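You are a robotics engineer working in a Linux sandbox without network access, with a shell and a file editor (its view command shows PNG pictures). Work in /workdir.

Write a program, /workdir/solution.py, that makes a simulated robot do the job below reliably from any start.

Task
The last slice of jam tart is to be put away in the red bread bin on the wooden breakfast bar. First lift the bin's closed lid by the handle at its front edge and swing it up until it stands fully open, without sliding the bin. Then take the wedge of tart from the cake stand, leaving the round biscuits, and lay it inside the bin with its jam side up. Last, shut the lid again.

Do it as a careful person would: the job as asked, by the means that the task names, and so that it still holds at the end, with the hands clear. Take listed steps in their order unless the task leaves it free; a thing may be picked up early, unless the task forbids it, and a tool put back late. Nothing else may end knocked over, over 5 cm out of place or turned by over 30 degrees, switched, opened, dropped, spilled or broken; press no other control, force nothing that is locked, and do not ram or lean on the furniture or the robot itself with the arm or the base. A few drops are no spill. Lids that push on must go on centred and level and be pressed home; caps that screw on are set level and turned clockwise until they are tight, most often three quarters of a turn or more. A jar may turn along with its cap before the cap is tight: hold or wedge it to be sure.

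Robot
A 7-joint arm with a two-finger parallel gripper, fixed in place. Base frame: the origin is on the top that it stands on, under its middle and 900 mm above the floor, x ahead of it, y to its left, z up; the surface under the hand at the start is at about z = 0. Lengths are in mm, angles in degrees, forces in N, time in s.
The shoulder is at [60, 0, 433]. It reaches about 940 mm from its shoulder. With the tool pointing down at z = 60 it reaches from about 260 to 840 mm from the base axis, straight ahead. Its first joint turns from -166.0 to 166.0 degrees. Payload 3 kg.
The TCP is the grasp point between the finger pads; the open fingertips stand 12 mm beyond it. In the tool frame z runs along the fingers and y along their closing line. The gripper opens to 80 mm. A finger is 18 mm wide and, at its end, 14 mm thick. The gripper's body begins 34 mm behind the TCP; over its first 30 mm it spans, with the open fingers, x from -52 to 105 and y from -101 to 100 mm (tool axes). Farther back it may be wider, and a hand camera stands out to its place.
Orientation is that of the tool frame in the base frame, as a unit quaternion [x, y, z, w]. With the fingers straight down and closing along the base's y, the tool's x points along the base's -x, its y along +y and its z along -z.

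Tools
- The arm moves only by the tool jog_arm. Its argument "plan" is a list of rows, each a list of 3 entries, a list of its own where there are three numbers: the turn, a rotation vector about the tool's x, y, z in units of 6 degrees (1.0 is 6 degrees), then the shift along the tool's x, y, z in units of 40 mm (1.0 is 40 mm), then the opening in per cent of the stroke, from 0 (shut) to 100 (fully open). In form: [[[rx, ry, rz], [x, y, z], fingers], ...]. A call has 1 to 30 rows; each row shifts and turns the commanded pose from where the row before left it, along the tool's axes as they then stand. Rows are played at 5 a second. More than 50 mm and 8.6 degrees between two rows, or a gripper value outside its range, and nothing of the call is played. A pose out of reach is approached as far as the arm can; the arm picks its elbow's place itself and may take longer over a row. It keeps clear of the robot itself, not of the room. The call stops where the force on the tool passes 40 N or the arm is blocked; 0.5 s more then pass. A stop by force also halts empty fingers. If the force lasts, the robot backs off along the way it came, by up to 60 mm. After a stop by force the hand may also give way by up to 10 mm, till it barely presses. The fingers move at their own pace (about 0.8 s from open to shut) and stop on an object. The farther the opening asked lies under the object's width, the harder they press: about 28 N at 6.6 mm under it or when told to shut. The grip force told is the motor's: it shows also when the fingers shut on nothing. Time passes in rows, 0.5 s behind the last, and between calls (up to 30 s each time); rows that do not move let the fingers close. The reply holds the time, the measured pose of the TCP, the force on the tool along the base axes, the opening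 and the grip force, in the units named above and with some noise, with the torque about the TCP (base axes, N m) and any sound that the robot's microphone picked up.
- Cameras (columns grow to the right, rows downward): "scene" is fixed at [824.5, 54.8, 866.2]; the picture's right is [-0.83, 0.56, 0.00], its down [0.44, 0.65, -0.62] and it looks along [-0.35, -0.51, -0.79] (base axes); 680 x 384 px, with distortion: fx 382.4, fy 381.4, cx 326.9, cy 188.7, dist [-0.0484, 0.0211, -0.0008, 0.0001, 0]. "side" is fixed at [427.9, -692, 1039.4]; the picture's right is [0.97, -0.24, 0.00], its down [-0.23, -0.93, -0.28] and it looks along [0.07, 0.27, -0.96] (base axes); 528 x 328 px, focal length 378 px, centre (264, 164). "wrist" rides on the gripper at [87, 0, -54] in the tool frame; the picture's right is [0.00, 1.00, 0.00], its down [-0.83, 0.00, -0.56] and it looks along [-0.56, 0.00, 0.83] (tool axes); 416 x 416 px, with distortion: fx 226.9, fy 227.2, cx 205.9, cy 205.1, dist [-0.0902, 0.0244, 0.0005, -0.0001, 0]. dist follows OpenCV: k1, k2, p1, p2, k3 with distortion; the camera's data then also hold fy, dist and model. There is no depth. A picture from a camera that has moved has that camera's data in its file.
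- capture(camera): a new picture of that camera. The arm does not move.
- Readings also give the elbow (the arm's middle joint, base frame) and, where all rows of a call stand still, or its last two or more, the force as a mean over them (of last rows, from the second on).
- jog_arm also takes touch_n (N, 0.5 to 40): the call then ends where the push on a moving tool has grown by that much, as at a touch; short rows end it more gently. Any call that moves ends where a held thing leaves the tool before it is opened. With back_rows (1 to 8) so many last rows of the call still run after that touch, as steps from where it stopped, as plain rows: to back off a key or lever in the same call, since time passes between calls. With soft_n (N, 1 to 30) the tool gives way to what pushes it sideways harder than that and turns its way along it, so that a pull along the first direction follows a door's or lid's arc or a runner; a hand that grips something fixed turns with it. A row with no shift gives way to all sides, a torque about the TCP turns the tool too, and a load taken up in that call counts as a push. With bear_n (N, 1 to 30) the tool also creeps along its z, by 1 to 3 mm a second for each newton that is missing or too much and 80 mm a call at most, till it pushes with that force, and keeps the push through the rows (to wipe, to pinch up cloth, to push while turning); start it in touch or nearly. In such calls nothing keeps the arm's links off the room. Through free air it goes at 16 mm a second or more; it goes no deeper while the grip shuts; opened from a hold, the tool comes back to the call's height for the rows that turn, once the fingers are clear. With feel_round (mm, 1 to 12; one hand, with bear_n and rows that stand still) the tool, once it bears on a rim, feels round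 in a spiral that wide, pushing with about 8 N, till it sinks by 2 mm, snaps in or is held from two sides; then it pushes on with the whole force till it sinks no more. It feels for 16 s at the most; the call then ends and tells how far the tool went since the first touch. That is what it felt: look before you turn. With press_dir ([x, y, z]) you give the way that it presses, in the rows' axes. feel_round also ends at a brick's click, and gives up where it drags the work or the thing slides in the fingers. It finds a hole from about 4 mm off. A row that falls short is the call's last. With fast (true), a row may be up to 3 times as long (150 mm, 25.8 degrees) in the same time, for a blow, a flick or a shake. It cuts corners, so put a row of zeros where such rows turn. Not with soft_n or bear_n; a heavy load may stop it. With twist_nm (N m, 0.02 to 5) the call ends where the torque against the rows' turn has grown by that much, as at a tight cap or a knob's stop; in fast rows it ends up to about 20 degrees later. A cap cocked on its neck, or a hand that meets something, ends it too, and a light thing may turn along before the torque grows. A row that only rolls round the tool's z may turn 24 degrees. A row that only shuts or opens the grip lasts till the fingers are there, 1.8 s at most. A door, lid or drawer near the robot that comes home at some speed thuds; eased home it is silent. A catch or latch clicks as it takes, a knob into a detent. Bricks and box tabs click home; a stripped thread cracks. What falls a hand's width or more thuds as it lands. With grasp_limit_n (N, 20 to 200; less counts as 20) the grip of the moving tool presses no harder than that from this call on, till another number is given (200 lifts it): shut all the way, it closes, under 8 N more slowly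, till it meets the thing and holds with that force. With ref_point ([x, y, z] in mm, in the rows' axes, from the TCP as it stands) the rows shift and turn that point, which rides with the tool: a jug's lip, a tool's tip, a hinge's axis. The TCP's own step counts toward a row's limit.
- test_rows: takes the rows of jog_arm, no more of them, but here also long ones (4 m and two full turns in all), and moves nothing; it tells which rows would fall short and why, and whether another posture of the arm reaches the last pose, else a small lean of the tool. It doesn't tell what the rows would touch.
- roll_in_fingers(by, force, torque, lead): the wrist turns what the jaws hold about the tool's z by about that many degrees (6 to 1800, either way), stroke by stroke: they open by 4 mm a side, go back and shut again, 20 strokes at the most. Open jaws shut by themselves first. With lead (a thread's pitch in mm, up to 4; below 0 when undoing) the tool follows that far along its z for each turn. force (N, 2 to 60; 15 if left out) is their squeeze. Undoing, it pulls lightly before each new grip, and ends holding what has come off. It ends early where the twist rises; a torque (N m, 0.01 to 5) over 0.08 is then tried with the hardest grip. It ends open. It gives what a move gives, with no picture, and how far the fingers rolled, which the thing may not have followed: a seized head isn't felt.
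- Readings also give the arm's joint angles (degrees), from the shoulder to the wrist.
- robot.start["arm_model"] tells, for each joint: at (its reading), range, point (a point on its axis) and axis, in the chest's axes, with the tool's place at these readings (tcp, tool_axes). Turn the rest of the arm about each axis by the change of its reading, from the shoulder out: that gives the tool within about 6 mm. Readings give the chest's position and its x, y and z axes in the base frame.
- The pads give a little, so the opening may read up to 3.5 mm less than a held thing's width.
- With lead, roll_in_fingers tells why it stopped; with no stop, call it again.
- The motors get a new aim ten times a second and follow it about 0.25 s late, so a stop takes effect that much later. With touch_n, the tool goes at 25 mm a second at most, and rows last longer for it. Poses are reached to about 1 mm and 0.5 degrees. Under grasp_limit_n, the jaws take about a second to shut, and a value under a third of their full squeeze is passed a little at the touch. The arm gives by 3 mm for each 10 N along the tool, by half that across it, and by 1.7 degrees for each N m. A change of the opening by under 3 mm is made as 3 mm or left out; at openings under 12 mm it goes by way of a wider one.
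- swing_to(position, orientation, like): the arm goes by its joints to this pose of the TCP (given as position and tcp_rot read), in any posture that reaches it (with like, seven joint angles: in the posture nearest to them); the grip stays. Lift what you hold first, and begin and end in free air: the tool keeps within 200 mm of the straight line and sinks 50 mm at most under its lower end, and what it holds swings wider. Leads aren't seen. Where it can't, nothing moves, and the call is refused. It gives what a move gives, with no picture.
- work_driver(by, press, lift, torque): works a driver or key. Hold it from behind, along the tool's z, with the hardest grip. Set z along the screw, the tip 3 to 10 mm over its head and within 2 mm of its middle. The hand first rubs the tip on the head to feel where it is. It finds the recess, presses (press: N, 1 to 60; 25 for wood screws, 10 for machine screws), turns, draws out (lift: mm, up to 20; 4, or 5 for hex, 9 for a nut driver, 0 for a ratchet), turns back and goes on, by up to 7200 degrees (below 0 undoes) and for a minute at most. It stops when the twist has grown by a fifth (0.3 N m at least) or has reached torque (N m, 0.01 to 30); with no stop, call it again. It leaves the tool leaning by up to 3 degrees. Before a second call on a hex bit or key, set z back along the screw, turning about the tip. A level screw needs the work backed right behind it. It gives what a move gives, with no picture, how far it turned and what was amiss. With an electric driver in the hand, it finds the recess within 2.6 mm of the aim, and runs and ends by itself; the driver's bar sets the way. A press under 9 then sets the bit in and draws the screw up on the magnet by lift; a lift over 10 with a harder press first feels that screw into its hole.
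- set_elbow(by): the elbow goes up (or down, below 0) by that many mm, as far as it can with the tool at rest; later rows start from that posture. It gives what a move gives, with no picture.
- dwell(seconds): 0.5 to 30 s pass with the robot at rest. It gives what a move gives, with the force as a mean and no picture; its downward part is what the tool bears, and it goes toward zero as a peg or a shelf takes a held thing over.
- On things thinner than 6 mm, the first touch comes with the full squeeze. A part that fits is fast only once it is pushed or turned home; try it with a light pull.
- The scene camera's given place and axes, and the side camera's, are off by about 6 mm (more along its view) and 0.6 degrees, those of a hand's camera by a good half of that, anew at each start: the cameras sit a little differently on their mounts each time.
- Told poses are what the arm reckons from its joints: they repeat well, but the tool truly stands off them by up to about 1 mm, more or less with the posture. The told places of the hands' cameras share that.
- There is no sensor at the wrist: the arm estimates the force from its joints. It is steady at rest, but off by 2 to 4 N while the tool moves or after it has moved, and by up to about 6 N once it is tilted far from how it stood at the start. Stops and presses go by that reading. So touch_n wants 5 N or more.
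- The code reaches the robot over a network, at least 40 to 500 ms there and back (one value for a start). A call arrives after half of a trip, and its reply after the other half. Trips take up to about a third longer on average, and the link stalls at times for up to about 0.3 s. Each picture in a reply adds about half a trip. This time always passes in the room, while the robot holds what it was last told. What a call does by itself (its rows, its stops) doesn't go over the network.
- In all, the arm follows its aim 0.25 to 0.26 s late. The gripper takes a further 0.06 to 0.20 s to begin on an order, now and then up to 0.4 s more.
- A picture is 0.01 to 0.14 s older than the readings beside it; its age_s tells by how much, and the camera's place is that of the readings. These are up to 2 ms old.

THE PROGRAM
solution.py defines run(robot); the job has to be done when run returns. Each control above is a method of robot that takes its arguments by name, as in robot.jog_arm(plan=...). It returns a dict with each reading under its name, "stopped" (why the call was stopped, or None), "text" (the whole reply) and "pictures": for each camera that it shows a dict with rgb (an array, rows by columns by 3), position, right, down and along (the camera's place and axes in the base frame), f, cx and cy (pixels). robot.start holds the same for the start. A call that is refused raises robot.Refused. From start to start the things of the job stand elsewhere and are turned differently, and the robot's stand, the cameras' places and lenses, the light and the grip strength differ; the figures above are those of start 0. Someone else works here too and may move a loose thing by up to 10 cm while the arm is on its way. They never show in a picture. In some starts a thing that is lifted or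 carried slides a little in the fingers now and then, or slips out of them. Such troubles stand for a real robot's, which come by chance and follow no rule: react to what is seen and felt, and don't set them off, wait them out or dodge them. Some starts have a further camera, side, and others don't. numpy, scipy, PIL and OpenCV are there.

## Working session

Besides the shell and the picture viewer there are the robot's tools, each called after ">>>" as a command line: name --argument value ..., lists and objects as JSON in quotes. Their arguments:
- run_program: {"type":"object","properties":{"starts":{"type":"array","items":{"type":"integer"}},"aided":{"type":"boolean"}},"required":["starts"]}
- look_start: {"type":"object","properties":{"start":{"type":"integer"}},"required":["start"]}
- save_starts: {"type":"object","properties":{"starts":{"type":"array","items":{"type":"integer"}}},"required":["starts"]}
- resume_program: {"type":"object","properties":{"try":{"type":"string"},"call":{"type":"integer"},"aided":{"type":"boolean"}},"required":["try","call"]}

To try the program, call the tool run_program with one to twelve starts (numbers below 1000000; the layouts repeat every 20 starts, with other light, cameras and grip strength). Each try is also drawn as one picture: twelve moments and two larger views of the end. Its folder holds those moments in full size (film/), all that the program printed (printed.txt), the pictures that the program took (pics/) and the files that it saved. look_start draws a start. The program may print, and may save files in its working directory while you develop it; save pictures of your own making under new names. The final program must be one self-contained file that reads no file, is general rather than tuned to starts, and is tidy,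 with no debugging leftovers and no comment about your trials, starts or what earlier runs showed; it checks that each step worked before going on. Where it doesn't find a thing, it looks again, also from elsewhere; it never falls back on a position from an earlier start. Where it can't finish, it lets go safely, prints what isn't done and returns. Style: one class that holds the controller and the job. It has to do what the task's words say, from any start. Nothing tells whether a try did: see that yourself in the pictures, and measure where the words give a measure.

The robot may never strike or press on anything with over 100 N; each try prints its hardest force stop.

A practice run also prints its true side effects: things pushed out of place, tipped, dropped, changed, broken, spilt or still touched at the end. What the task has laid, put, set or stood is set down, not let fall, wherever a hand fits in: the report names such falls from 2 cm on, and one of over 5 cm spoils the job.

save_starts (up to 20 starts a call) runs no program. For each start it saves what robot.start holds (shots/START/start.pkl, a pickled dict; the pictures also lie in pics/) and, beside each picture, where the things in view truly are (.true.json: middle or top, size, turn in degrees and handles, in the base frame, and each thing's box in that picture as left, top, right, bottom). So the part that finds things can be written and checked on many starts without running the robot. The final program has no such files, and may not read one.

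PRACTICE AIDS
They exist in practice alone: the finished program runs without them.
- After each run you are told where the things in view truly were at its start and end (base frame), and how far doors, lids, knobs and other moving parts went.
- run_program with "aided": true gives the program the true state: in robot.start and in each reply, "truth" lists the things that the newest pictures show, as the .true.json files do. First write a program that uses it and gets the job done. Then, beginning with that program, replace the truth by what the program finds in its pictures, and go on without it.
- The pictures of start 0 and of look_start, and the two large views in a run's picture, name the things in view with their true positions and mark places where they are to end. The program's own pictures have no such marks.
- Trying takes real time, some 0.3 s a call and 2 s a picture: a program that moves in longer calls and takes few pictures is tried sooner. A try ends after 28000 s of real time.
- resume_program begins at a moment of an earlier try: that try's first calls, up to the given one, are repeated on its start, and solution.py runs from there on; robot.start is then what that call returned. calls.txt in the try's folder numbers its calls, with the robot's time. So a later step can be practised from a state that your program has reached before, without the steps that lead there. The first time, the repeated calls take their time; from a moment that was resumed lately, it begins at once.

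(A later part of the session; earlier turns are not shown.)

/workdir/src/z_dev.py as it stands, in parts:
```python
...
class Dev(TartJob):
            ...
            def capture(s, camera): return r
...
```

```bash
cd /workdir && cat > dev/overshoot.py <<'E'
import glob,re,numpy as np
rows=[]
for f in sorted(glob.glob('runs/*/log.txt')):
    for l in open(f):
        if ' pinch ' not in l: continue
        prev=None
        for k,m in enumerate(re.finditer(r'\[(\d+\.\d)\] ([\d.]+)/([-\d.]+)((?: [\d.]+/[-\d.]+)*)', l)):
            ask,g,F=map(float,m.groups()[:3]); rest=[tuple(map(float,x.split('/'))) for x in m.group(4).split()]
            if rest:
                allv=[(g,F)]+rest
                rows.append((f.split('/')[1],k,ask,min(a for a,b in allv)-ask,max(b for a,b in allv),len(rest), ' '.join(f'{a}/{b}' for a,b in allv[:5])))
print(len(rows))
o=np.array([r[3] for r in rows]); print(np.histogram(o,[-10,-6,-5,-4,-3,-2,-1,-.5,0,.5,5]))
for r in sorted(rows,key=lambda r:r[3])[:25]: print(r[0],r[1],r[2],round(r[3],1),*r[4:])
E
python3 dev/overshoot.py
```

```text
321
(array([  6,   7,   5,   5,   7,  20,  26,  87, 136,  22]), array([-10. ,  -6. ,  -5. ,  -4. ,  -3. ,  -2. ,  -1. ,  -0.5,   0. ,
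         0.5,   5. ]))
041_start140 0 40.6 -7.1 11.0 5 33.5/11.0 40.6/0.6 40.6/0.6 40.6/0.1 40.6/0.8
040_start142 0 40.6 -6.8 10.5 7 38.8/1.4 41.7/0.0 33.8/10.5 40.3/0.4 40.1/0.6
033_start19 0 40.4 -6.6 11.2 5 33.8/11.2 40.6/0.1 40.6/0.3 40.6/0.5 40.6/0.3
019_start5 0 38.7 -6.5 12.3 5 32.2/12.3 38.7/0.5 38.7/0.7 38.7/0.4 38.7/0.0
040_start142 2 39.5 -6.5 12.1 5 33.0/12.1 39.3/1.0 39.3/0.7 39.3/0.3 39.3/0.7
041_start140 4 39.1 -6.5 11.8 5 32.6/11.8 39.3/1.1 39.3/0.9 39.3/0.1 39.3/0.8
029_start15 0 40.7 -5.8 10.8 4 34.9/10.8 40.8/1.0 40.8/1.1 40.8/1.4 40.8/0.9
059_start205 0 40.1 -5.6 10.0 6 34.5/10.0 39.8/5.3 40.7/0.3 39.8/0.6 40.2/1.2
040_start154 2 39.8 -5.5 1.9 5 34.3/1.9 39.5/0.8 39.5/0.3 39.5/0.7 39.5/0.8
039_start129 0 40.7 -5.3 11.1 5 35.4/11.1 41.1/1.3 41.1/1.0 41.1/0.0 41.1/0.9
029_start32 0 40.6 -5.2 1.7 4 41.4/1.7 40.9/0.0 35.4/0.8 40.7/1.5 40.7/0.9
085_start1 2 39.1 -5.2 2.5 5 33.9/2.5 38.9/1.2 38.9/1.3 38.9/1.2 38.9/1.0
041_start136 0 40.9 -5.1 8.9 5 35.8/8.9 41.1/0.7 41.1/1.2 41.1/0.7 41.1/0.7
077_start271 2 39.1 -4.8 9.9 5 34.3/9.9 39.4/1.4 39.4/1.6 39.4/1.3 39.4/1.1
019_start2 0 36.7 -4.7 9.6 5 32.0/9.6 37.1/0.8 37.1/0.3 37.1/0.3 37.1/0.7
040_start151 0 40.8 -4.5 3.8 5 39.5/3.8 42.0/0.0 36.3/2.9 40.9/0.7 40.7/0.5
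019_start5 0 38.5 -4.2 19.9 5 38.7/0.1 34.3/19.9 38.7/1.2 38.6/1.2 38.6/0.5
049_start163 2 39.1 -4.2 8.4 5 38.7/8.4 40.3/0.9 34.9/1.6 39.4/0.7 39.0/0.9
052_start163 2 40.1 -3.9 1.4 5 36.2/1.4 40.3/0.9 40.3/1.0 40.3/1.1 40.3/1.1
019_start2 2 35.9 -3.8 14.3 5 32.1/11.8 36.0/14.3 36.6/1.7 36.6/2.2 36.6/1.9
081_start271 0 14.1 -3.6 23.4 6 14.9/3.5 10.5/23.4 14.3/0.0 14.3/0.1 14.3/0.0
039_start121 0 40.3 -3.5 15.9 5 36.8/15.9 40.6/1.2 40.6/1.1 40.6/1.1 40.6/0.9
080_start271 2 10.1 -3.3 23.1 6 8.9/23.1 6.8/22.4 9.7/0.0 9.7/0.0 9.7/0.0
040_start154 0 40.8 -3.0 2.9 5 37.8/2.9 40.9/0.5 40.9/0.4 40.9/0.3 40.9/0.9
041_start132 0 40.7 -2.7 16.8 5 38.0/16.8 40.9/0.5 40.9/0.6 40.9/0.6 40.9/0.7
```

>>> resume_program --try "085_start1" --call 101

```text
start 1: the program ran to its end; ended at 138 s after 1 calls; force stops 0; side effects: tart slice is still touched; tart slice was dropped, not set down; jam tart slice was let fall 10 cm into its place; picture: runs/089_start1/film.png
truly, at the start (base frame, mm): bread bin lid middle [499.0, 530.0, 136.0], turned to -0.0 degrees (shut 0.0, open 78.0); jam tart slice middle [854.0, 146.0, 109.0], turned -35.0 degrees; bread bin middle [546.0, 576.0, 113.0], turned -46.0 degrees; nutcracker lever middle [-51.0, 367.0, 180.0], turned to 0.1 degrees (shut 0.0, open 55.0); walnut middle [149.0, 191.0, 21.0], turned 172.0 degrees; walnut middle [194.0, 199.0, 21.0], turned 48.0 degrees; lever nutcracker middle [-31.0, 335.0, 39.0], turned 33.0 degrees; walnut middle [169.0, 168.0, 21.0], turned -45.0 degrees; nut dish middle [163.0, 173.0, 14.0], turned -47.0 degrees; walnut middle [144.0, 144.0, 19.0], turned -153.0 degrees; walnut middle [185.0, 140.0, 20.0], turned -48.0 degrees
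truly, at the end (base frame, mm): bread bin lid middle [635.0, 664.0, 160.0], turned to 78.0 degrees (shut 0.0, open 78.0); jam tart slice middle [674.0, 213.0, 29.0], turned -23.0 degrees; bread bin top [553.0, 583.0, 30.0], turned -46.0 degrees; bread bin middle [546.0, 576.0, 113.0], turned -46.0 degrees; dipped biscuit middle [839.0, 239.0, 106.0], turned -67.0 degrees; cake stand middle [874.0, 189.0, 63.0], turned -48.0 degrees; dipped biscuit middle [871.0, 241.0, 117.0], turned -66.0 degrees; chocolate chip biscuit middle [888.0, 204.0, 106.0], turned -67.0 degrees; calculator divide key middle [482.0, 75.0, 16.0], slid to -0.0 (shut 0.0, open 3.0); hard cheese piece middle [636.0, -24.0, 25.0], turned -35.0 degrees; calculator key 9 middle [464.0, 90.0, 16.0], slid to -0.0 (shut 0.0, open 3.0); calculator key 8 middle [445.0, 105.0, 16.0], slid to -0.0 (shut 0.0, open 3.0); calculator times key middle [467.0, 56.0, 16.0], slid to -0.0 (shut 0.0, open 3.0); calculator middle [446.0, 87.0, 7.0], turned -39.0 degrees; calculator key 7 middle [427.0, 120.0, 16.0], slid to -0.0 (shut 0.0, open 3.0); calculator key 6 middle [448.0, 71.0, 16.0], slid to -0.0 (shut 0.0, open 3.0)
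truly, parts that move: bread bin lid turns from 0 (shut) to 78 (open) degrees: -0 at the start, -0 to 78 on the way, 78 at the end; nutcracker lever turns from 0 (shut) to 55 (open) degrees: 0.1 at the start, 0.1 to 0.1 on the way, 0.1 at the end; calculator divide key slides from 0 (shut) to 3 (open) mm: -0 at the start, -0 to -0 on the way, -0 at the end; calculator key 9 slides from 0 (shut) to 3 (open) mm: -0 at the start, -0 to -0 on the way, -0 at the end; calculator key 8 slides from 0 (shut) to 3 (open) mm: -0 at the start, -0 to -0 on the way, -0 at the end; calculator times key slides from 0 (shut) to 3 (open) mm: -0 at the start, -0 to -0 on the way, -0 at the end; calculator key 7 slides from 0 (shut) to 3 (open) mm: -0 at the start, -0 to -0 on the way, -0 at the end; calculator key 6 slides from 0 (shut) to 3 (open) mm: -0 at the start, -0 to -0 on the way, -0 at the end
[]
```

>>> resume_program --try "085_start1" --call 126

```text
start 1: the program ran to its end; ended at 170 s after 1 calls; force stops 0; side effects: tart slice broken; tart slice was dropped, not set down; jam tart slice was let fall 10 cm into its place; picture: runs/090_start1/film.png
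truly, at the start (base frame, mm): bread bin lid middle [499.0, 530.0, 136.0], turned to -0.0 degrees (shut 0.0, open 78.0); jam tart slice middle [854.0, 146.0, 109.0], turned -35.0 degrees; bread bin middle [546.0, 576.0, 113.0], turned -46.0 degrees; nutcracker lever middle [-51.0, 367.0, 180.0], turned to 0.1 degrees (shut 0.0, open 55.0); walnut middle [149.0, 191.0, 21.0], turned 172.0 degrees; walnut middle [194.0, 199.0, 21.0], turned 48.0 degrees; lever nutcracker middle [-31.0, 335.0, 39.0], turned 33.0 degrees; walnut middle [169.0, 168.0, 21.0], turned -45.0 degrees; nut dish middle [163.0, 173.0, 14.0], turned -47.0 degrees; walnut middle [144.0, 144.0, 19.0], turned -153.0 degrees; walnut middle [185.0, 140.0, 20.0], turned -48.0 degrees
truly, at the end (base frame, mm): bread bin lid middle [635.0, 664.0, 160.0], turned to 78.0 degrees (shut 0.0, open 78.0); jam tart slice middle [672.0, 211.0, 29.0], turned -15.0 degrees; bread bin top [553.0, 583.0, 30.0], turned -46.0 degrees; bread bin middle [546.0, 576.0, 113.0], turned -46.0 degrees; dipped biscuit middle [839.0, 239.0, 106.0], turned -67.0 degrees; dipped biscuit middle [871.0, 241.0, 117.0], turned -66.0 degrees; cake stand middle [874.0, 189.0, 63.0], turned -48.0 degrees; chocolate chip biscuit middle [888.0, 204.0, 106.0], turned -67.0 degrees; calculator divide key middle [482.0, 75.0, 16.0], slid to -0.0 (shut 0.0, open 3.0); calculator key 9 middle [464.0, 90.0, 16.0], slid to -0.0 (shut 0.0, open 3.0); hard cheese piece middle [636.0, -24.0, 25.0], turned -35.0 degrees; calculator key 8 middle [445.0, 105.0, 16.0], slid to -0.0 (shut 0.0, open 3.0); calculator times key middle [467.0, 56.0, 16.0], slid to -0.0 (shut 0.0, open 3.0); calculator key 7 middle [427.0, 120.0, 16.0], slid to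 -0.0 (shut 0.0, open 3.0); calculator middle [446.0, 87.0, 7.0], turned -39.0 degrees; calculator key 6 middle [448.0, 71.0, 16.0], slid to -0.0 (shut 0.0, open 3.0)
truly, parts that move: bread bin lid turns from 0 (shut) to 78 (open) degrees: -0 at the start, -0 to 78 on the way, 78 at the end; nutcracker lever turns from 0 (shut) to 55 (open) degrees: 0.1 at the start, 0.1 to 0.1 on the way, 0.1 at the end; calculator divide key slides from 0 (shut) to 3 (open) mm: -0 at the start, -0 to -0 on the way, -0 at the end; calculator key 9 slides from 0 (shut) to 3 (open) mm: -0 at the start, -0 to -0 on the way, -0 at the end; calculator key 8 slides from 0 (shut) to 3 (open) mm: -0 at the start, -0 to -0 on the way, -0 at the end; calculator times key slides from 0 (shut) to 3 (open) mm: -0 at the start, -0 to -0 on the way, -0 at the end; calculator key 7 slides from 0 (shut) to 3 (open) mm: -0 at the start, -0 to -0 on the way, -0 at the end; calculator key 6 slides from 0 (shut) to 3 (open) mm: -0 at the start, -0 to -0 on the way, -0 at the end
[]
```

>>> resume_program --try "085_start1" --call 110

```text
start 1: the program ran to its end; ended at 149 s after 1 calls; force stops 0; side effects: tart slice broken; tart slice was dropped, not set down; jam tart slice was let fall 10 cm into its place; picture: runs/091_start1/film.png
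truly, at the start (base frame, mm): bread bin lid middle [499.0, 530.0, 136.0], turned to -0.0 degrees (shut 0.0, open 78.0); jam tart slice middle [854.0, 146.0, 109.0], turned -35.0 degrees; bread bin middle [546.0, 576.0, 113.0], turned -46.0 degrees; nutcracker lever middle [-51.0, 367.0, 180.0], turned to 0.1 degrees (shut 0.0, open 55.0); walnut middle [149.0, 191.0, 21.0], turned 172.0 degrees; walnut middle [194.0, 199.0, 21.0], turned 48.0 degrees; lever nutcracker middle [-31.0, 335.0, 39.0], turned 33.0 degrees; walnut middle [169.0, 168.0, 21.0], turned -45.0 degrees; nut dish middle [163.0, 173.0, 14.0], turned -47.0 degrees; walnut middle [144.0, 144.0, 19.0], turned -153.0 degrees; walnut middle [185.0, 140.0, 20.0], turned -48.0 degrees
truly, at the end (base frame, mm): bread bin lid middle [635.0, 664.0, 160.0], turned to 78.0 degrees (shut 0.0, open 78.0); jam tart slice middle [672.0, 211.0, 29.0], turned -15.0 degrees; bread bin top [553.0, 583.0, 30.0], turned -46.0 degrees; bread bin middle [546.0, 576.0, 113.0], turned -46.0 degrees; dipped biscuit middle [839.0, 239.0, 106.0], turned -67.0 degrees; cake stand middle [874.0, 189.0, 63.0], turned -48.0 degrees; dipped biscuit middle [871.0, 241.0, 117.0], turned -66.0 degrees; chocolate chip biscuit middle [888.0, 204.0, 106.0], turned -67.0 degrees; calculator divide key middle [482.0, 75.0, 16.0], slid to -0.0 (shut 0.0, open 3.0); hard cheese piece middle [636.0, -24.0, 25.0], turned -35.0 degrees; calculator key 9 middle [464.0, 90.0, 16.0], slid to -0.0 (shut 0.0, open 3.0); calculator key 8 middle [445.0, 105.0, 16.0], slid to -0.0 (shut 0.0, open 3.0); calculator times key middle [467.0, 56.0, 16.0], slid to -0.0 (shut 0.0, open 3.0); calculator middle [446.0, 87.0, 7.0], turned -39.0 degrees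; calculator key 7 middle [427.0, 120.0, 16.0], slid to -0.0 (shut 0.0, open 3.0); calculator key 6 middle [448.0, 71.0, 16.0], slid to -0.0 (shut 0.0, open 3.0)
truly, parts that move: bread bin lid turns from 0 (shut) to 78 (open) degrees: -0 at the start, -0 to 78 on the way, 78 at the end; nutcracker lever turns from 0 (shut) to 55 (open) degrees: 0.1 at the start, 0.1 to 0.1 on the way, 0.1 at the end; calculator divide key slides from 0 (shut) to 3 (open) mm: -0 at the start, -0 to -0 on the way, -0 at the end; calculator key 9 slides from 0 (shut) to 3 (open) mm: -0 at the start, -0 to -0 on the way, -0 at the end; calculator key 8 slides from 0 (shut) to 3 (open) mm: -0 at the start, -0 to -0 on the way, -0 at the end; calculator times key slides from 0 (shut) to 3 (open) mm: -0 at the start, -0 to -0 on the way, -0 at the end; calculator key 7 slides from 0 (shut) to 3 (open) mm: -0 at the start, -0 to -0 on the way, -0 at the end; calculator key 6 slides from 0 (shut) to 3 (open) mm: -0 at the start, -0 to -0 on the way, -0 at the end
[]
```

```bash
cd /workdir && cat > solution.py <<'E'
def run(robot):
    print(robot.start["text"][:420].replace("\n", "; "))
E
grep -n "^10[0-3] " runs/085_start1/calls.txt | cut -c1-600
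```

```text
100:100 136.7 s dwell
101:101 137.8 s dwell
102:102 139.9 s jog_arm
103:103 141.0 s dwell
```

>>> resume_program --try "085_start1" --call 102

```text
start 1: the program ran to its end; ended at 140 s after 0 calls; force stops 0; side effects: tart slice broken; tart slice was dropped, not set down; jam tart slice was let fall 10 cm into its place; picture: runs/092_start1/film.png
truly, at the start (base frame, mm): bread bin lid middle [499.0, 530.0, 136.0], turned to -0.0 degrees (shut 0.0, open 78.0); jam tart slice middle [854.0, 146.0, 109.0], turned -35.0 degrees; bread bin middle [546.0, 576.0, 113.0], turned -46.0 degrees; nutcracker lever middle [-51.0, 367.0, 180.0], turned to 0.1 degrees (shut 0.0, open 55.0); walnut middle [149.0, 191.0, 21.0], turned 172.0 degrees; walnut middle [194.0, 199.0, 21.0], turned 48.0 degrees; lever nutcracker middle [-31.0, 335.0, 39.0], turned 33.0 degrees; walnut middle [169.0, 168.0, 21.0], turned -45.0 degrees; nut dish middle [163.0, 173.0, 14.0], turned -47.0 degrees; walnut middle [144.0, 144.0, 19.0], turned -153.0 degrees; walnut middle [185.0, 140.0, 20.0], turned -48.0 degrees
truly, at the end (base frame, mm): bread bin lid middle [635.0, 664.0, 160.0], turned to 78.0 degrees (shut 0.0, open 78.0); jam tart slice middle [672.0, 211.0, 29.0], turned -15.0 degrees; bread bin top [553.0, 583.0, 30.0], turned -46.0 degrees; bread bin middle [546.0, 576.0, 113.0], turned -46.0 degrees; dipped biscuit middle [839.0, 239.0, 106.0], turned -67.0 degrees; cake stand middle [874.0, 189.0, 63.0], turned -48.0 degrees; dipped biscuit middle [871.0, 241.0, 117.0], turned -66.0 degrees; chocolate chip biscuit middle [888.0, 204.0, 106.0], turned -67.0 degrees; calculator divide key middle [482.0, 75.0, 16.0],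 slid to -0.0 (shut 0.0, open 3.0); hard cheese piece middle [636.0, -24.0, 25.0], turned -35.0 degrees; calculator key 9 middle [464.0, 90.0, 16.0], slid to -0.0 (shut 0.0, open 3.0); calculator key 8 middle [445.0, 105.0, 16.0], slid to -0.0 (shut 0.0, open 3.0); calculator times key middle [467.0, 56.0, 16.0], slid to -0.0 (shut 0.0, open 3.0); calculator middle [446.0, 87.0, 7.0], turned -39.0 degrees; calculator key 7 middle [427.0, 120.0, 16.0], slid to -0.0 (shut 0.0, open 3.0); calculator key 6 middle [448.0, 71.0, 16.0], slid to -0.0 (shut 0.0, open 3.0)
truly, parts that move: bread bin lid turns from 0 (shut) to 78 (open) degrees: -0 at the start, -0 to 78 on the way, 78 at the end; nutcracker lever turns from 0 (shut) to 55 (open) degrees: 0.1 at the start, 0.1 to 0.1 on the way, 0.1 at the end; calculator divide key slides from 0 (shut) to 3 (open) mm: -0 at the start, -0 to -0 on the way, -0 at the end; calculator key 9 slides from 0 (shut) to 3 (open) mm: -0 at the start, -0 to -0 on the way, -0 at the end; calculator key 8 slides from 0 (shut) to 3 (open) mm: -0 at the start, -0 to -0 on the way, -0 at the end; calculator times key slides from 0 (shut) to 3 (open) mm: -0 at the start, -0 to -0 on the way, -0 at the end; calculator key 7 slides from 0 (shut) to 3 (open) mm: -0 at the start, -0 to -0 on the way, -0 at the end; calculator key 6 slides from 0 (shut) to 3 (open) mm: -0 at the start, -0 to -0 on the way, -0 at the end
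clock: 139.9; position: [677.2, 212.1, 59.7]; tcp_rot: [0.217, 0.971, -0.024, 0.101]; ft_force: [-1.5, 0.6, -0.4]; moment: [-0.11, -0.35, 0.15]; finger_gap: 38.5; finger_force: 0.0; joint angles: [38.8, 54.2, -18.0, 102.9, 15.9, 17.9, 39.2]; elbow: [312.1, 169.1, 554.1]; joints allow a turn about the tool's z of: [100.0, -300.0]; chest position: [-0.0, -0.0, 432.9]; chest axes: [[1.0, 0.0, 0.0], [0.0, 1.0, 0.0], [0.0, 0.0, 1.0]
```

```bash
cd /workdir && cat > solution.py <<'E'
import numpy as np
from scipy.spatial.transform import Rotation
def run(robot):
    s = robot.start
    R = Rotation.from_quat(s["tcp_rot"]).as_matrix()
    up = (R.T @ [0, 0, 4.0] / 40).tolist()
    out = [(s["clock"], s["finger_gap"], s["finger_force"])]
    o = (s["finger_gap"] - 0.3) / 0.8
    r = robot.jog_arm(plan=[[[0, 0, 0], up, o]], touch_n=30)
    out.append((r["clock"], r["finger_gap"], r["finger_force"], r["stopped"]))
    for k in range(12):
        r = robot.capture(camera="wrist")
        out.append((r.get("clock"), r.get("finger_gap"), r.get("finger_force")))
    for k in range(5):
        r = robot.jog_arm(plan=[[[0, 0, 0], up, o]], touch_n=30)
        out.append((r["clock"], r["finger_gap"], r["finger_force"], r["stopped"]))
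    print(out)
E
```

```text
(no output)
```

>>> resume_program --try "085_start1" --call 101

```text
start 1: the program ran to its end; ended at 146 s after 18 calls; force stops 0; side effects: tart slice is still touched; tart slice was dropped, not set down; jam tart slice was let fall 10 cm into its place; picture: runs/093_start1/film.png
truly, at the start (base frame, mm): bread bin lid middle [499.0, 530.0, 136.0], turned to -0.0 degrees (shut 0.0, open 78.0); jam tart slice middle [854.0, 146.0, 109.0], turned -35.0 degrees; bread bin middle [546.0, 576.0, 113.0], turned -46.0 degrees; nutcracker lever middle [-51.0, 367.0, 180.0], turned to 0.1 degrees (shut 0.0, open 55.0); walnut middle [149.0, 191.0, 21.0], turned 172.0 degrees; walnut middle [194.0, 199.0, 21.0], turned 48.0 degrees; lever nutcracker middle [-31.0, 335.0, 39.0], turned 33.0 degrees; walnut middle [169.0, 168.0, 21.0], turned -45.0 degrees; nut dish middle [163.0, 173.0, 14.0], turned -47.0 degrees; walnut middle [144.0, 144.0, 19.0], turned -153.0 degrees; walnut middle [185.0, 140.0, 20.0], turned -48.0 degrees
truly, at the end (base frame, mm): bread bin lid middle [635.0, 664.0, 160.0], turned to 78.0 degrees (shut 0.0, open 78.0); jam tart slice middle [674.0, 212.0, 45.0], turned -24.0 degrees; bread bin top [553.0, 583.0, 30.0], turned -46.0 degrees; bread bin middle [546.0, 576.0, 113.0], turned -46.0 degrees; dipped biscuit middle [839.0, 239.0, 106.0], turned -67.0 degrees; cake stand middle [874.0, 189.0, 63.0], turned -48.0 degrees; dipped biscuit middle [871.0, 241.0, 117.0], turned -66.0 degrees; chocolate chip biscuit middle [888.0, 204.0, 106.0], turned -67.0 degrees; hard cheese piece middle [636.0, -24.0, 25.0], turned -35.0 degrees; calculator divide key middle [482.0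, 75.0, 16.0], slid to -0.0 (shut 0.0, open 3.0); calculator key 9 middle [464.0, 90.0, 16.0], slid to -0.0 (shut 0.0, open 3.0); calculator key 8 middle [445.0, 105.0, 16.0], slid to -0.0 (shut 0.0, open 3.0); calculator times key middle [467.0, 56.0, 16.0], slid to -0.0 (shut 0.0, open 3.0); calculator middle [446.0, 87.0, 7.0], turned -39.0 degrees; calculator key 7 middle [427.0, 120.0, 16.0], slid to -0.0 (shut 0.0, open 3.0); calculator key 6 middle [448.0, 71.0, 16.0], slid to -0.0 (shut 0.0, open 3.0)
truly, parts that move: bread bin lid turns from 0 (shut) to 78 (open) degrees: -0 at the start, -0 to 78 on the way, 78 at the end; nutcracker lever turns from 0 (shut) to 55 (open) degrees: 0.1 at the start, 0.1 to 0.1 on the way, 0.1 at the end; calculator divide key slides from 0 (shut) to 3 (open) mm: -0 at the start, -0 to -0 on the way, -0 at the end; calculator key 9 slides from 0 (shut) to 3 (open) mm: -0 at the start, -0 to -0 on the way, -0 at the end; calculator key 8 slides from 0 (shut) to 3 (open) mm: -0 at the start, -0 to -0 on the way, -0 at the end; calculator times key slides from 0 (shut) to 3 (open) mm: -0 at the start, -0 to -0 on the way, -0 at the end; calculator key 7 slides from 0 (shut) to 3 (open) mm: -0 at the start, -0 to -0 on the way, -0 at the end; calculator key 6 slides from 0 (shut) to 3 (open) mm: -0 at the start, -0 to -0 on the way, -0 at the end
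[(137.8, 38.9, 1.2), (139.2, 38.5, 0.0, None), (None, None, None), (None, None, None), (None, None, None), (None, None, None), (None, None, None), (None, None, None), (None, None, None), (None, None, None), (None, None, None), (None, None, None), (None, None, None), (None, None, None), (142.5, 38.5, 0.9, None), (143.3, 38.5, 0.7, None), (144.1, 38.7, 1.2, None), (145.0, 38.5, 0.3, None), (145.8, 38.7, 0.7, None)]
```

```bash
cd /workdir && for f in r2 r3 r4 r7 r8 r9; do echo "--- $f"; cat src/$f.py | cut -c1-220; done; grep -n "gap - 0" -r bak/*/e_job.py | cut -c1-160; for d in runs/0[2-6]*; do if ! grep -q "job.run()\|TartJob(robot).run()" $d/solution.py 2>/dev/null; then echo $d; fi; done | tr '\n' ' '
```

```text
--- r2
def run(robot):
    job = resumed(robot, '033_start19'); job.opening = 75; job.jam_up = False
    def st(tag):
        job.look(); t = job.truth['jam tart slice']
        job.say(f'#{len(job.shots)-1}', tag, f'{job.gap}/{job.squeeze}', 'tilt', t['tilt'], 'z', t['foot_top_z'], 'in tool', local(job.tool, t['centre']), 'F', job.force)
    try:
        for k in range(3):
            job.find_tart()
            c = job.take_up(job.turn_options(job.tart), hollow=True)
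            if c is None:
                job.move_tart(job.turning_places()); job.find_tart(); c = job.take_up(job.turn_options(job.tart), hollow=True)
            grip, way = c
            taken = job.take_tart(grip, TURN_PINCH); st('pinched')
            path = job.tart @ turn_path(taken, way)
            for a, b in ((1, 3), (3, 5), (5, 8), (8, 11), (11, 13)):
                job.glide(path[a:b], step=5, spin=5); st(f'at {b-1}')
            job.fingers(75); st('open'); job.glide([backed(job.tool, 70)], step=10); st('back')
    finally: pickle.dump(job.shots, open('shots.pkl', 'wb'))
--- r3
class Dev2(Dev):
    def st(job, tag):
        job.look(); t = job.truth['jam tart slice']
        job.say(f'#{len(job.shots)-1}', tag, f'{job.gap}/{job.squeeze}', 'tilt', t['tilt'], 'z', t['foot_top_z'], 'in tool', local(job.tool, t['centre']), 'F', job.force)
    def move_held(self, goals, step, **how):
        ok = super().move_held(goals, step, **how)
        if step == 6: self.st('turn')
        return ok
    def fingers(self, o):
        if o == 75: self.st('laid')
        super().fingers(o)
def run(robot):
    job = resumed(robot, FOLDER, Dev2); job.opening = 75; job.jam_up = False
    try: job.put_tart()
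    finally: pickle.dump(job.shots, open('shots.pkl', 'wb'))
FOLDER = '033_start19'
--- r4
class Drop(Dev):
    drops = 0
    def carry_tart(self, path):
        if self.drops >= 1: return super().carry_tart(path)
        self.drops += 1
        rng = np.random.default_rng(int(abs(self.mount[0, 3]) * 1e6)); k = rng.uniform(3, 8); i = int(k)
        taken = np.linalg.inv(path[0]) @ self.tart
        goals = path[1:i + 1] + [between(path[i], path[i + 1], 10)[int((k - i) * 10)]]
        self.glide(goals[:1], step=4); self.move_held(goals[1:], 12)
        self.glide([self.tool @ pose((0, 0, 0), turn((0, 1, 0), rng.uniform(-25, 25)))], spin=3)
        self.say('rake-free DROP at', local(self.bin, self.tool[:3, 3]), 'r', round(np.linalg.norm(self.tool[:2, 3] - self.stand[:2])))
        self.fingers(self.gap + 3.2); self.wait(1)
        self.tart = upright(self.tool @ taken, self.support(self.tool[:3, 3]))
        return False
    def move_lid(self, end):
        if end == 0: raise RuntimeError('Done: in')
        return super().move_lid(end)
def run(robot):
    job = Drop(robot)
    try: job.run()
    finally: pickle.dump(job.shots, open('shots.pkl', 'wb'))
--- r7
def run(robot):
    st = pickle.load(open('/workdir/shots/9/start.pkl', 'rb'))
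    class R:
        start = st
    job = Dev.__new__(Dev); job.__init__(R); job.robot = robot
    job.note(robot.dwell(seconds=0.5)); job.opening = job.gap; job.lid = 78.0
    job.camera = np.linalg.inv(job.tool) @ view_of(robot.capture(camera='wrist')['pictures']['wrist'])['eye']
    job.cameras = ['scene', 'wrist']
    job.glide([shifted(job.tool, 200 * UP)]); job.fingers(80)
    job.bin = flat_pose(395, 673, 0, -133) @ pose((-44, 0, 0)); job.stand = np.array([693., 385, 100])
    try:
        job.study_bin(); job.study_bin(); job.tart = flat_pose(480, 330, 20, 0)
        job.put_tart(); print('Done: in')
    finally: pickle.dump(job.shots, open('shots.pkl', 'wb'))
--- r8
def run(robot):
    st = pickle.load(open('/workdir/shots/5/start.pkl', 'rb'))
    class R:
        start = st
    job = Dev.__new__(Dev); job.__init__(R); job.robot = robot
    job.note(robot.dwell(seconds=0.5)); job.opening = job.gap; job.lid = 78.0
    job.camera = np.linalg.inv(job.tool) @ view_of(robot.capture(camera='wrist')['pictures']['wrist'])['eye']
    job.cameras = ['scene', 'wrist']
    job.fingers(80)
    job.bin = flat_pose(396, 700, 0, -137) @ pose((-44, 0, 0)); job.stand = np.array([735., 320, 100])
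    try:
        job.study_bin(); job.study_bin(); job.tart = job.bin @ flat_pose(140, 0, 30, 0)
        job.put_tart(); print('in', job.move_lid(0.0))
    finally: pickle.dump(job.shots, open('shots.pkl', 'wb'))
--- r9
def run(robot):
    job = Dev.__new__(Dev); job.__init__(robot)
    job.survey(with_stand=True); job.study_bin()
    side = np.sign(local(job.bin, job.stand)[1])
    job.look_from_above(apply(job.bin, (370, side * 260, 0)), 320); v = job.look()
    a, b = [np.array(job.truth[f'calculator key {k}']['centre']) for k in (8, 5)]
    c = np.array(job.truth['calculator key 9']['centre'])
    mid = (a + c) / 2 + 1.15 * (a - b); yaw = np.degrees(np.arctan2(*(c - a)[1::-1]))
    for flip in (0, 180):
        job.jam_up = False; g = flat_pose(*mid[:2], 0, yaw + flip)
        job.tart = upright(fit_tart([v], False, g, LYING_FLAT)[0], 0); x = local(job.bin, job.tart[:3, 3])[0]
        keep = []; real = globals()['fit_tart']
        globals()['fit_tart'] = lambda *a: (keep.append(real(*a)), keep[-1])[1]
        ok = TartJob.measure_tart(job, v); globals()['fit_tart'] = real
        print('x', round(x), ok, [round(k[1], 2) for k in keep], job.tart is None)
bak/src_029/e_job.py:94:            self.opening = self.gap - 0.3       # any other opening could set the jaws moving again
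bak/src_033/e_job.py:96:            self.opening = self.gap - 0.3       # any other opening could set the jaws moving again
bak/src_038/e_job.py:97:            self.opening = self.gap - 0.3       # any other opening could set the jaws moving again
bak/src_040/e_job.py:97:            self.opening = self.gap - 0.3       # any other opening could set the jaws moving again
bak/src_048/e_job.py:97:            self.opening = self.gap - 0.3       # any other opening could set the jaws moving again
bak/src_056/e_job.py:98:            self.opening = self.gap - 0.3       # any other opening could set the jaws moving again
bak/src_062/e_job.py:98:            self.opening = self.gap - 0.3       # any other opening could set the jaws moving again
bak/src_068/e_job.py:98:            self.opening = self.gap - 0.3       # any other opening could set the jaws moving again
bak/src_077/e_job.py:111:            self.opening = self.gap - 0.3       # any other opening could set the jaws moving again
bak/src_081_pull/e_job.py:111:            self.opening = self.gap - 0.3       # any other opening could set the jaws moving again
bak/src_082/e_job.py:111:            self.opening = self.gap - 0.3       # any other opening could set the jaws moving again
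bak/src_084/e_job.py:111:            self.opening = self.gap - 0.3       # any other opening could set the jaws moving again
runs/021_start26 runs/021_start6 runs/022_start2 runs/023_start18 runs/024_start7 runs/025_start7 runs/026_start7 runs/027_start26 runs/027_start46 runs/042_start136 runs/042_start140 runs/042_start26 runs/043_start140 runs/043_start26 runs/044_start140 runs/044_start26 runs/045_start142 runs/045_start145 runs/046_start129 runs/046_start140 runs/046_start154 runs/047_start145 runs/047_start154 runs/047_start26 runs/048_start145 runs/048_start26 runs/057_start169 
```

```bash
cd /workdir && for f in x4 x5 x6 x7; do echo "--- $f"; cat src/$f.py | cut -c1-240; done; for d in 024_start7 025_start7 026_start7 027_start26; do echo "=== $d"; cat runs/$d/printed.txt | cut -c1-260 | head -30; done
```

```text
--- x4
def run(robot):
    j = Ex(robot); j.arrive()
    for k in range(24):
        s = (1.2, 2.0, 2.8)[k // 8]; way = ('direct', 'step')[k % 2]
        j.seat(); out = []
        if way == 'step':
            j.fingers(j.W - s + 3.2); out.append(j.f() + ' >')
        j.fingers(j.W - s); out.append(j.f())
        for i in range(4):
            j.fingers(j.opening); out.append(j.f())
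        j.say(s, way[0], round(j.opening, 1), *out)
        j.fingers(j.W + 7); j.wait(1)
    j.glide([shifted(j.tool, 40 * UP)])
--- x5
def run(robot):
    j = Ex(robot); j.survey(with_stand=True); j.study_bin(); j.find_tart(); j.refresh()
    lean = 12
    g = tart_grip(1, lean, 13); T = j.tart_true()
    j.take_up([(1, 0, [shifted(T @ g, 90 * UP), T @ g])])
    def st():
        j.refresh(); t = j.truth['jam tart slice']; return f"{local(j.tart_true(), j.tool[:3, 3])} t{t['tilt']}"
    for k, s in enumerate((1.5, 1.5, 2.5, 2.5, 3.5, 3.5)):
        g = tart_grip(1, (12, 0)[k % 2], 13)
        j.refresh(); T = j.tart_true(); T[2, 3] = 100
        j.glide([shifted(T @ g, 23 * UP)], step=12); j.fingers(tart_width(13) - s); out = [j.f()]
        j.wait(0.5); out.append(j.f()); j.opening = j.gap - 0.3 if 0 else j.opening
        for h in (16, 13, 10, 5, 0.5):
            j.glide([shifted(T @ g, h * UP)], step=1.5); out.append(j.f() + f'z{j.force[2]:.0f}')
        j.wait(0.5); out.append(j.f()); out.append(st())
        j.glide([shifted(j.tool, 8 * UP)], step=4); out.append(j.f()); out.append(st())
        j.glide([shifted(j.tool, -8 * UP)], step=4)
        j.say(s, (12, 0)[k % 2], round(j.opening, 1), *out)
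        j.fingers(52); j.glide([shifted(j.tool, 30 * UP)])
--- x6
def run(robot):
    j = Ex(robot)
    def rows(*os, dz=0.2, **k):
        j.opening = os[-1]; t = j.clock
        j.note(robot.jog_arm(plan=[[[0,0,0],[0,0,-dz/40*(-1)**i],o/0.8] for i, o in enumerate(os)], **k)); return f'{j.f()}({j.clock-t:.1f}s)'
    j.fingers(80)
    j.survey(with_stand=True); j.study_bin(); j.find_tart(); j.refresh(); flip = 1
    g = tart_grip(1, 12, 13); T = j.tart_true()
    flip = j.take_up([(f, 0, [shifted(T @ tart_grip(f, 0, 13), h * UP) for h in (90, 0)]) for f in (1, -1)]); j.seat(0, 13, flip, heights=(50, 50, 25, 25, 25, 0))
    for k in range(18):
        s = (2.5, 3.5, 4.5)[k % 3]; d = 1.7; lean = (12, 0)[k // 3 % 2]
        j.seat(lean * flip, 13, flip, heights=(2, 0.5)); a = round(j.W - s); out = [rows(a, a + d, a + d, a + d)]
        F = []
        for i in range(5):
            j.wait(0.5); F.append(j.squeeze)
        j.say(s, lean, f'{j.W-a:.1f}', a, *out, f'end {j.gap - a:+.1f} F {np.median(F):.1f} max {max(F)}')
        j.fingers(j.W + 6)
    j.glide([shifted(j.tool, 40 * UP)])
--- x7
D = 1.3
def wscale(v,guess):
    f=lambda x,v: np.linalg.inv(v['eye'])@guess@nudge(np.r_[x[:3],0,0,x[3]])@np.diag([1,1+x[4],1,1])
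    g=lambda v,seen: outline(TART_MODELS[True],2.5,v,np.linalg.inv(v['eye'])@guess)
    val,sh=fit_edges([v],'yellow',g,f,np.array([3,3,0.3,2,0.1]),(5,3,2,2)); return round(val[4]*42.5, 1)
def run(robot):
    j = Ex(robot)
    def rows(*os, dz=0.2, **k):
        j.opening = os[-1]; t = j.clock
        j.note(robot.jog_arm(plan=[[[0,0,0],[0,0,-dz/40*(-1)**i],o/0.8] for i, o in enumerate(os)], **k)); return f'{j.f()}'
    j.fingers(80)
    j.survey(with_stand=True); j.study_bin(); j.find_tart(); j.refresh(); flip = 1
    g = tart_grip(1, 12, 13); T = j.tart_true()
    flip = j.take_up([(f, 0, [shifted(T @ tart_grip(f, 0, 13), h * UP) for h in (90, 0)]) for f in (1, -1)]); j.seat(0, 13, flip, heights=(50, 50, 25, 25, 25))
    out = [wscale(j.look(), j.tart_true())]; j.seat(0, 13, flip)
    for k in range(16):
        j.seat(0, 13, flip, heights=(0.5,)); a = round(j.W - 2.6); rows(a, a + D, a + D, a + D)
        F = [j.squeeze]
        for i in range(5):
            j.wait(0.5); F.append(j.squeeze)
        out.append(f'{a}{j.gap - a:+.1f}:{np.mean(F[1:]):.1f}' + (f'!{max(F)}' if max(F) > 3 else ''))
        j.fingers(j.gap + 4)
    j.fingers(50); j.glide([shifted(j.tool, 25 * UP)]); j.refresh(); j.say(*out, wscale(j.look(), j.tart_true()))
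=== 024_start7
=== 025_start7
=== 026_start7
=== 027_start26
```

```bash
cd /workdir && for d in 021_start26 022_start2 023_start18 024_start7 025_start7 026_start7 027_start26; do echo "=== $d"; cat runs/$d/log.txt | grep -v "^[0-9]* #" | cut -c1-200 | head -14; done; sed -n '/^def run(robot):/,$p' runs/025_start7/solution.py | tail -14 | cut -c1-220
```

```text
=== 021_start26
['every row is in reach', 'pictures', 'stopped', 'text', 'truth'] every row is in reach
['pictures', 'stopped', 'taken', 'text', 'truth'] ['age_s', 'along', 'cx', 'cy', 'dist', 'down', 'f', 'fy', 'model', 'position', 'rgb', 'right']
clock: 13.8
position: [290.5, -680.0, 116.5]
tcp_rot: [0.607, 0.794, 0.002, 0.002]
ft_force: [1.8, -0.2, 6.6]
mean force: [1.93, -0.23, 6.21]
moment: [0.17, 0.21, 0.1]
finger_gap: 48.9
finger_force: 0.0
joint angles: [-71.3, 55.1, -0.1, 81.5, 0.6, 43.2, 3.0]
elbow: [158.0, -290.0, 545.9]
joints allow a turn about the tool's z of: [130.0, -240.0]
chest position: [-0.1, 0.1, 432.8]
=== 022_start2
W 25.310433110805707 gap 49.0
touch [0.8, 0.7, 0.8]
elbow [0.9, 0.8, 0.8]
elbow1 [0.8, 0.9, 0.8]
swing [0.7, 0.8, 0.7]
fast [0.7, 0.8, 0.7]
twist [0.7, 0.8, 0.7]
s 3 asked 22.3 1.2:21.9/0.1 1.9:21.9/0.0 2.7:21.9/0.1 3.4:21.9/0.0 4.2:21.9/0.0 4.9:21.9/0.1 5.7:21.9/0.0 6.4:21.9/0.1 7.2:21.9/0.0 7.9:21.9/0.1 8.7:21.9/0.0 9.4:21.9/0.1 10.2:21.9/0.1 10.9:21.9/0.0 1
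s 6.2 asked 19.1 1.2:19.0/0.2 2.0:19.0/0.1 2.7:19.0/0.2 3.5:19.0/0.0 4.2:19.0/0.0 4.9:19.0/0.1 5.7:19.0/0.0 6.4:19.0/0.0 7.2:19.0/0.1 7.9:19.0/0.1 8.7:19.0/0.0 9.4:19.0/0.1 10.2:19.0/0.0 10.9:19.0/0.1
=== 023_start18
W 42.627834455810316 gap 48.8
0.2 [0.8, 0.8, 0.7]
0.5 [0.7, 0.8, 0.8]
1 [0.8, 0.8, 0.7]
2 [0.7, 0.8, 0.8]
W 42.28323763028962
s 3 asked 39.3 40.1/1.8 3.8:39.7/1.7
s 6.2 asked 36.1 32.5/13.4! 3.8:36.3/1.2
=== 024_start7
78:39.9/1.1 [-3.4  1.8  7.5] [643.  313.6 134.6]
79:39.9/0.8 81:39.9/0.9 82:39.9/0.7 83:39.9/0.7 84:39.9/1.0 85:39.9/1.1 86:39.9/1.4 87:39.9/1.2 88:39.9/0.9 90:39.9/0.4 91:39.9/1.5 92:39.9/1.0 93:39.9/1.0 94:39.9/1.2 94:39.9/1.2 [-3.5  1.9  7.5]
97:39.9/1.5 [-3.6  1.9  9.2] None False
100:39.9/1.2 [-4.1  1.8  7.6] None False
103:39.9/0.7 [-3.2  1.9  7.7] None False
106:39.6/0.2! [ 3.8  4.1 25.5] stopped in row 11: the held thing left the tool; t False
109:39.6/0.2 [ 3.1  3.6 25.3] None False
112:39.6/0.0 [ 4.   4.1 26.3] None False
115:39.6/0.1 [ 2.4  4.3 25.6] None False
118:39.6/0.0 [ 3.7  3.6 24.9] None False
121:39.6/0.0 [ 2.7  3.7 25.9] None False
124:39.6/0.0 [ 2.7  3.3 25.6] None False
=== 025_start7
78:39.9/0.9 [-3.4  2.   7.4] tilt 0 [643.1 313.7 134.5]
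82:39.9/0.6 [-3.5  1.1  7.8] tilt 44 None
85:39.9/0.9 [-4.3  1.4  7.8] tilt 38 None False
87:39.9/1.0 [-4.4  1.8  7.1] tilt 38 None False
90:39.9/1.0 [-4.5  1.1  8.2] tilt 38 None False
92:39.9/0.8 [-4.6  2.1  7.6] tilt 39 None False
94:39.9/0.9 [-4.6  0.8  7.6] tilt 38 None False
97:39.9/0.9 [-3.9  1.   7.2] tilt 38 None False
100:39.9/0.7 [-4.6  1.8  7.6] tilt 38 None False
102:39.9/0.8 [-4.1  1.8  7.4] tilt 38 None False
104:39.9/0.9 [-4.3  1.8  7.8] tilt 38 None False
107:39.9/0.8 [-3.9  1.3  7.2] tilt 38 None False
109:39.9/1.2 [-4.6  1.5  6.9] tilt 38 None False
112:39.9/1.3 [-4.8  1.6  7.1] tilt 38 None False
=== 026_start7
78:39.9/0.9 [-3.4  2.   7.4] tilt 0 [643.1 313.7 134.5]
80:39.9/1.4 [-3.   1.4  7.3] tilt 1 None
82:39.9/0.7 [-3.1  1.2  8.5] tilt 2 None False
85:39.9/1.2 [-2.8  1.8  8.5] tilt 2 None False
87:39.9/1.2 [-3.1  1.3  8.1] tilt 2 None False
90:39.9/1.3 [-3.1  2.   8.7] tilt 2 None False
91:39.6/0.0! [ 2.5  7.3 71.6] tilt 0 stopped in row 4: the held thing left the tool; th False
=== 027_start26
1.2 d 41.3 41.2/0.7! 41.2/0.4 41.2/0.9 41.2/0.9 41.2/0.6
1.2 s 40.9 44.1/0.1 > 39.9/2.1! 39.9/1.4 39.9/1.7 39.9/1.9 39.9/1.7
1.2 d 41.4 39.9/2.0 39.9/2.2 39.9/1.2 39.9/1.6 39.9/1.3
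1.2 s 41.1 44.1/0.1 > 41.2/0.5! 41.2/0.5 41.2/0.8 41.2/1.5 41.2/0.7
1.2 d 41.2 41.2/0.0 41.2/0.2 41.4/0.0 41.4/0.6 41.4/0.8
1.2 s 41.3 44.1/0.0 > 39.7/1.9! 39.7/1.9 39.7/1.8 39.7/1.1 39.7/1.5
1.2 d 41.3 39.7/2.8 42.4/0.0 42.4/0.1 42.4/0.0 42.4/0.1
1.2 s 41.0 44.3/0.1 > 39.5/2.1 39.5/1.4 39.5/1.5 39.5/1.5 39.5/1.6
2.0 d 40.4 39.3/2.3! 39.3/1.6 39.3/1.5 39.3/1.4 39.3/1.7
2.0 s 40.4 43.3/0.1 > 39.3/1.7! 39.3/1.9 39.3/2.2 39.3/1.4 39.3/1.5
2.0 d 40.5 40.3/0.6! 40.5/1.3 40.3/1.0 40.3/1.6 40.3/1.1
2.0 s 40.5 43.5/0.0 > 39.5/2.0! 39.5/1.4 39.5/1.4 39.5/1.4 39.5/1.6
2.0 d 40.5 39.5/2.2! 39.3/1.6 39.5/1.2 39.3/1.8 39.3/1.6
2.0 s 40.5 43.3/0.0 > 40.5/1.3! 40.5/1.5 40.5/0.8 40.5/0.7 40.5/1.6
    j = Ex.__new__(Ex); j.robot = robot; j.opening = 39.7
    j.note(robot.jog_arm(plan=[[[0,0,0],[0,0,0],39.7/0.8]]))
    def st():
        t = j.truth.get('jam tart slice', {})
        return f"{j.clock:.0f}:{j.f()}" + (f" {local(j.tool, t['centre'])} tilt {t.get('tilt')}" if t else '')
    j.refresh(); j.say(st(), j.tool[:3, 3])
    T = j.tart_true()
    home = pose(j.tool[:3, 3] + 45 * UP, turn(T[:3, 1], -45) @ j.tool[:3, :3])
    j.glide([shifted(j.tool, 15 * UP), home], step=8, spin=3)
    j.refresh(); j.say(st(), j.stopped)
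    for i in range(12):
        j.glide([shifted(home, turn(UP, 90 * i) @ (30, 0, 0)), home], step=8); txt = j.stopped
        j.refresh(); j.say(st(), txt and txt[:50], 'thud' in j.reply['text'])
        if j.squeeze < 0.3 and txt: break
```

```bash
cd /workdir && grep -v "^[0-9]* #.* tart True\|held\|^chest\|text:\|^heard" runs/085_start14/log.txt | sed -n '/DROPPED/,$p' | sed -E 's/ asked.*(\/[0-9.-]+)$/ \1/' | cut -c1-150; tail -12 runs/085_start14/log.txt | cut -c1-150
```

```text
85 DROPPED 208 [220.9 271.7 134.5] stand [ 39.  378.8 100. ]
102 measured True [285.2 297.6   0. ] head 114 up [0. 0.] true tilt 180 err [-1.3 -0.5 -0.5 -0.1]
112 grip -1.0 0 [-159.  143.  290.   56.    0.]
118 reach True
125 pinch True W 40.4 /1.3
136 LOST at [517.6 217.6  65.1]
141 LOST at [517.6 217.7  65.1]
154 measured True [289.5 257.2   0. ] head 78 up [0. 0.] true tilt 180 err [-0.8 -1.3 -0.5  0.8]
162 grip -1.0 0 [-123.  143.  290.   56.    0.]
168 reach True
175 pinch True W 40.3 /1.0
196 LOST at [412.1 442.3  68.7]
200 LOST at [412.1 442.3  68.7]
219 measured True [262.   36.4   4.7] head -42 up [-4.3 -7.7] true tilt 173 err [-1.  -1.6 -1.8  0. ]
223 grip -1.0 0 [ 12. 140. 245.  56.   0.]
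229 reach True
236 pinch True W 39.6 /1.4
244 LOST at [387.3 400.4  60.1]
249 LOST at [387.3 400.4  60.1]
265 measured True [263.6  35.1   3.9] head -44 up [-4.6 -6.4] true tilt 173 err [-0.7 -1.5 -1.6  0.3]
269 grip -1.0 0 [ -1. 143. 245.  56.   0.]
275 reach True
283 pinch True W 39.3 /0.8
312 measured True [144.9  -1.   30. ] head -46 up [0. 0.] true tilt 180 err [ 0.3  0.4 -0.5  0.2]
318 grip 1.0 -52 -1
325 reach True
332 pinch True W 46.9 /2.0
339 LOST at [457.2 504.5  92.6]
358 measured True [140.1   5.6  30. ] head -44 up [0. 0.] true tilt 180 err [ 0.3  0.3 -0.5 -0.2]
364 grip 1.0 -52 -1
371 reach True
378 pinch True W 47.1 /2.2
407 LOST at [485.6 502.7 117.4]
426 measured True [129.3  32.1  30. ] head 139 up [0. 0.] true tilt 180 err [-0.6 -0.1 -0.5  0.3]
426 NO OPTION turn_tart
436 grip -1.0 12 [-154.  136.  245.   56.    0.]
444 reach True
451 pinch True W 39.1 /1.1
459 LOST at [445.8 463.7  69.8]
464 LOST at [445.8 463.7  69.8]
485 measured True [163.3  27.   30. ] head 139 up [0. 0.] true tilt 180 err [-1.6 -0.5 -0.5  0.1]
485 NO OPTION turn_tart
489 grip 1.0 0 [176. 143. 290.  56.   0.]
496 reach True
511 pinch True W 39.5 /1.3
524 LOST at [459.2 420.4  69.6]
529 LOST at [459.3 420.4  69.6]
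547 measured False [207.8 -48.8  20. ] head -178 up [0. 0.] true tilt 172 err [  6.5 -25.6  -3.5   3.9]
552 #71 tart False
568 measured False [ 209.3 -102.7   20. ] head -180 up [0. 0.] true tilt 173 err [  2.9 -20.8  -4.5   1.2]
573 #75 tart False
577 #76 tart False
591 measured True [ 213.9 -159.    23.2] head 172 up [7.2 2.9] true tilt 173 err [ 0.5  0.2 -1.3  0.2]
595 grip 1.0 0 [143. 143. 290.  56.   0.]
601 reach True
616 pinch True W 39.4 /1.3
632 LOST at [461.5 458.1  70. ]
637 LOST at [461.4 458.1  70. ]
652 measured True [183.7  49.9  25.7] head -77 up [-3.2 -9.7] true tilt 169 err [-0.3 -1.5 -0.8 -0.6]
660 grip 1.0 0 [ 47. 140. 245.  56.   0.]
667 reach True
691 pinch False W 39.7 /0.1
703 measured True [183.4  40.5  26.2] head -77 up [ -3.8 -11.6] true tilt 169 err [-0.7 -0.9 -0.3 -1. ]
711 grip 1.0 0 [ 47. 140. 245.  56.   0.]
717 reach True
724 pinch True W 39.4 /2.9
731 LOST at [450.8 453.4  59.6]
735 LOST at [450.8 453.4  59.6]
749 measured True [184.7  35.3  20. ] head -76 up [0. 0.] true tilt 180 err [-0.2  0.6 -0.5  0.5]
753 grip -1.0 0 [ 31. 143. 245.  56.   0.]
758    stop: stopped in row 9: the force on the tool changed by F [-3.   1.6 -1.1]
760    stop: stopped in row 3: the force on the tool changed by F [-3.4  0.3 -0.2]
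760 reach False
771 measured True [184.9  35.3  20. ] head -76 up [0. 0.] true tilt 180 err [-0.1  0.8 -0.5  0.6]
775 grip -1.0 0 [ 31. 143. 245.  56.   0.]
780    stop: stopped in row 8: the force on the tool changed by F [-4.2  0.3 -0.2]
782    stop: stopped in row 3: the force on the tool changed by F [-3.6  1.1 -1.9]
782 reach False
792 measured True [184.7  35.3  20. ] head -76 up [0. 0.] true tilt 180 err [-0.1  0.7 -0.5  0.5]
760 reach False
766 #104 tart True sh 0.86 DOWN d [ 0.7  2.   0.  -0. ] err [ 0.4  2.1 -0.5  0.3]
771 measured True [184.9  35.3  20. ] head -76 up [0. 0.] true tilt 180 err [-0.1  0.8 -0.5  0.6]
775 grip -1.0 0 [ 31. 143. 245.  56.   0.]
775 #107 tart True sh 0.75 DOWN d [ 0.5 -0.6  0.  -0.2] err [ 0.4  0.2 -0.5  0.3]
776 #108 tart True sh 0.85 DOWN d [-0.7 -0.   0.   0.2] err [-0.3  0.2 -0.5  0.5]
778 #109 tart True sh 0.87 DOWN d [-0.4 -0.1  0.  -0.2] err [-0.7  0.1 -0.5  0.3]
780    stop: stopped in row 8: the force on the tool changed by F [-4.2  0.3 -0.2]
782    stop: stopped in row 3: the force on the tool changed by F [-3.6  1.1 -1.9]
782 reach False
788 #110 tart True sh 0.89 DOWN d [ 1.1  1.5  0.  -0. ] err [ 0.4  1.6 -0.5  0.3]
792 measured True [184.7  35.3  20. ] head -76 up [0. 0.] true tilt 180 err [-0.1  0.7 -0.5  0.5]
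```

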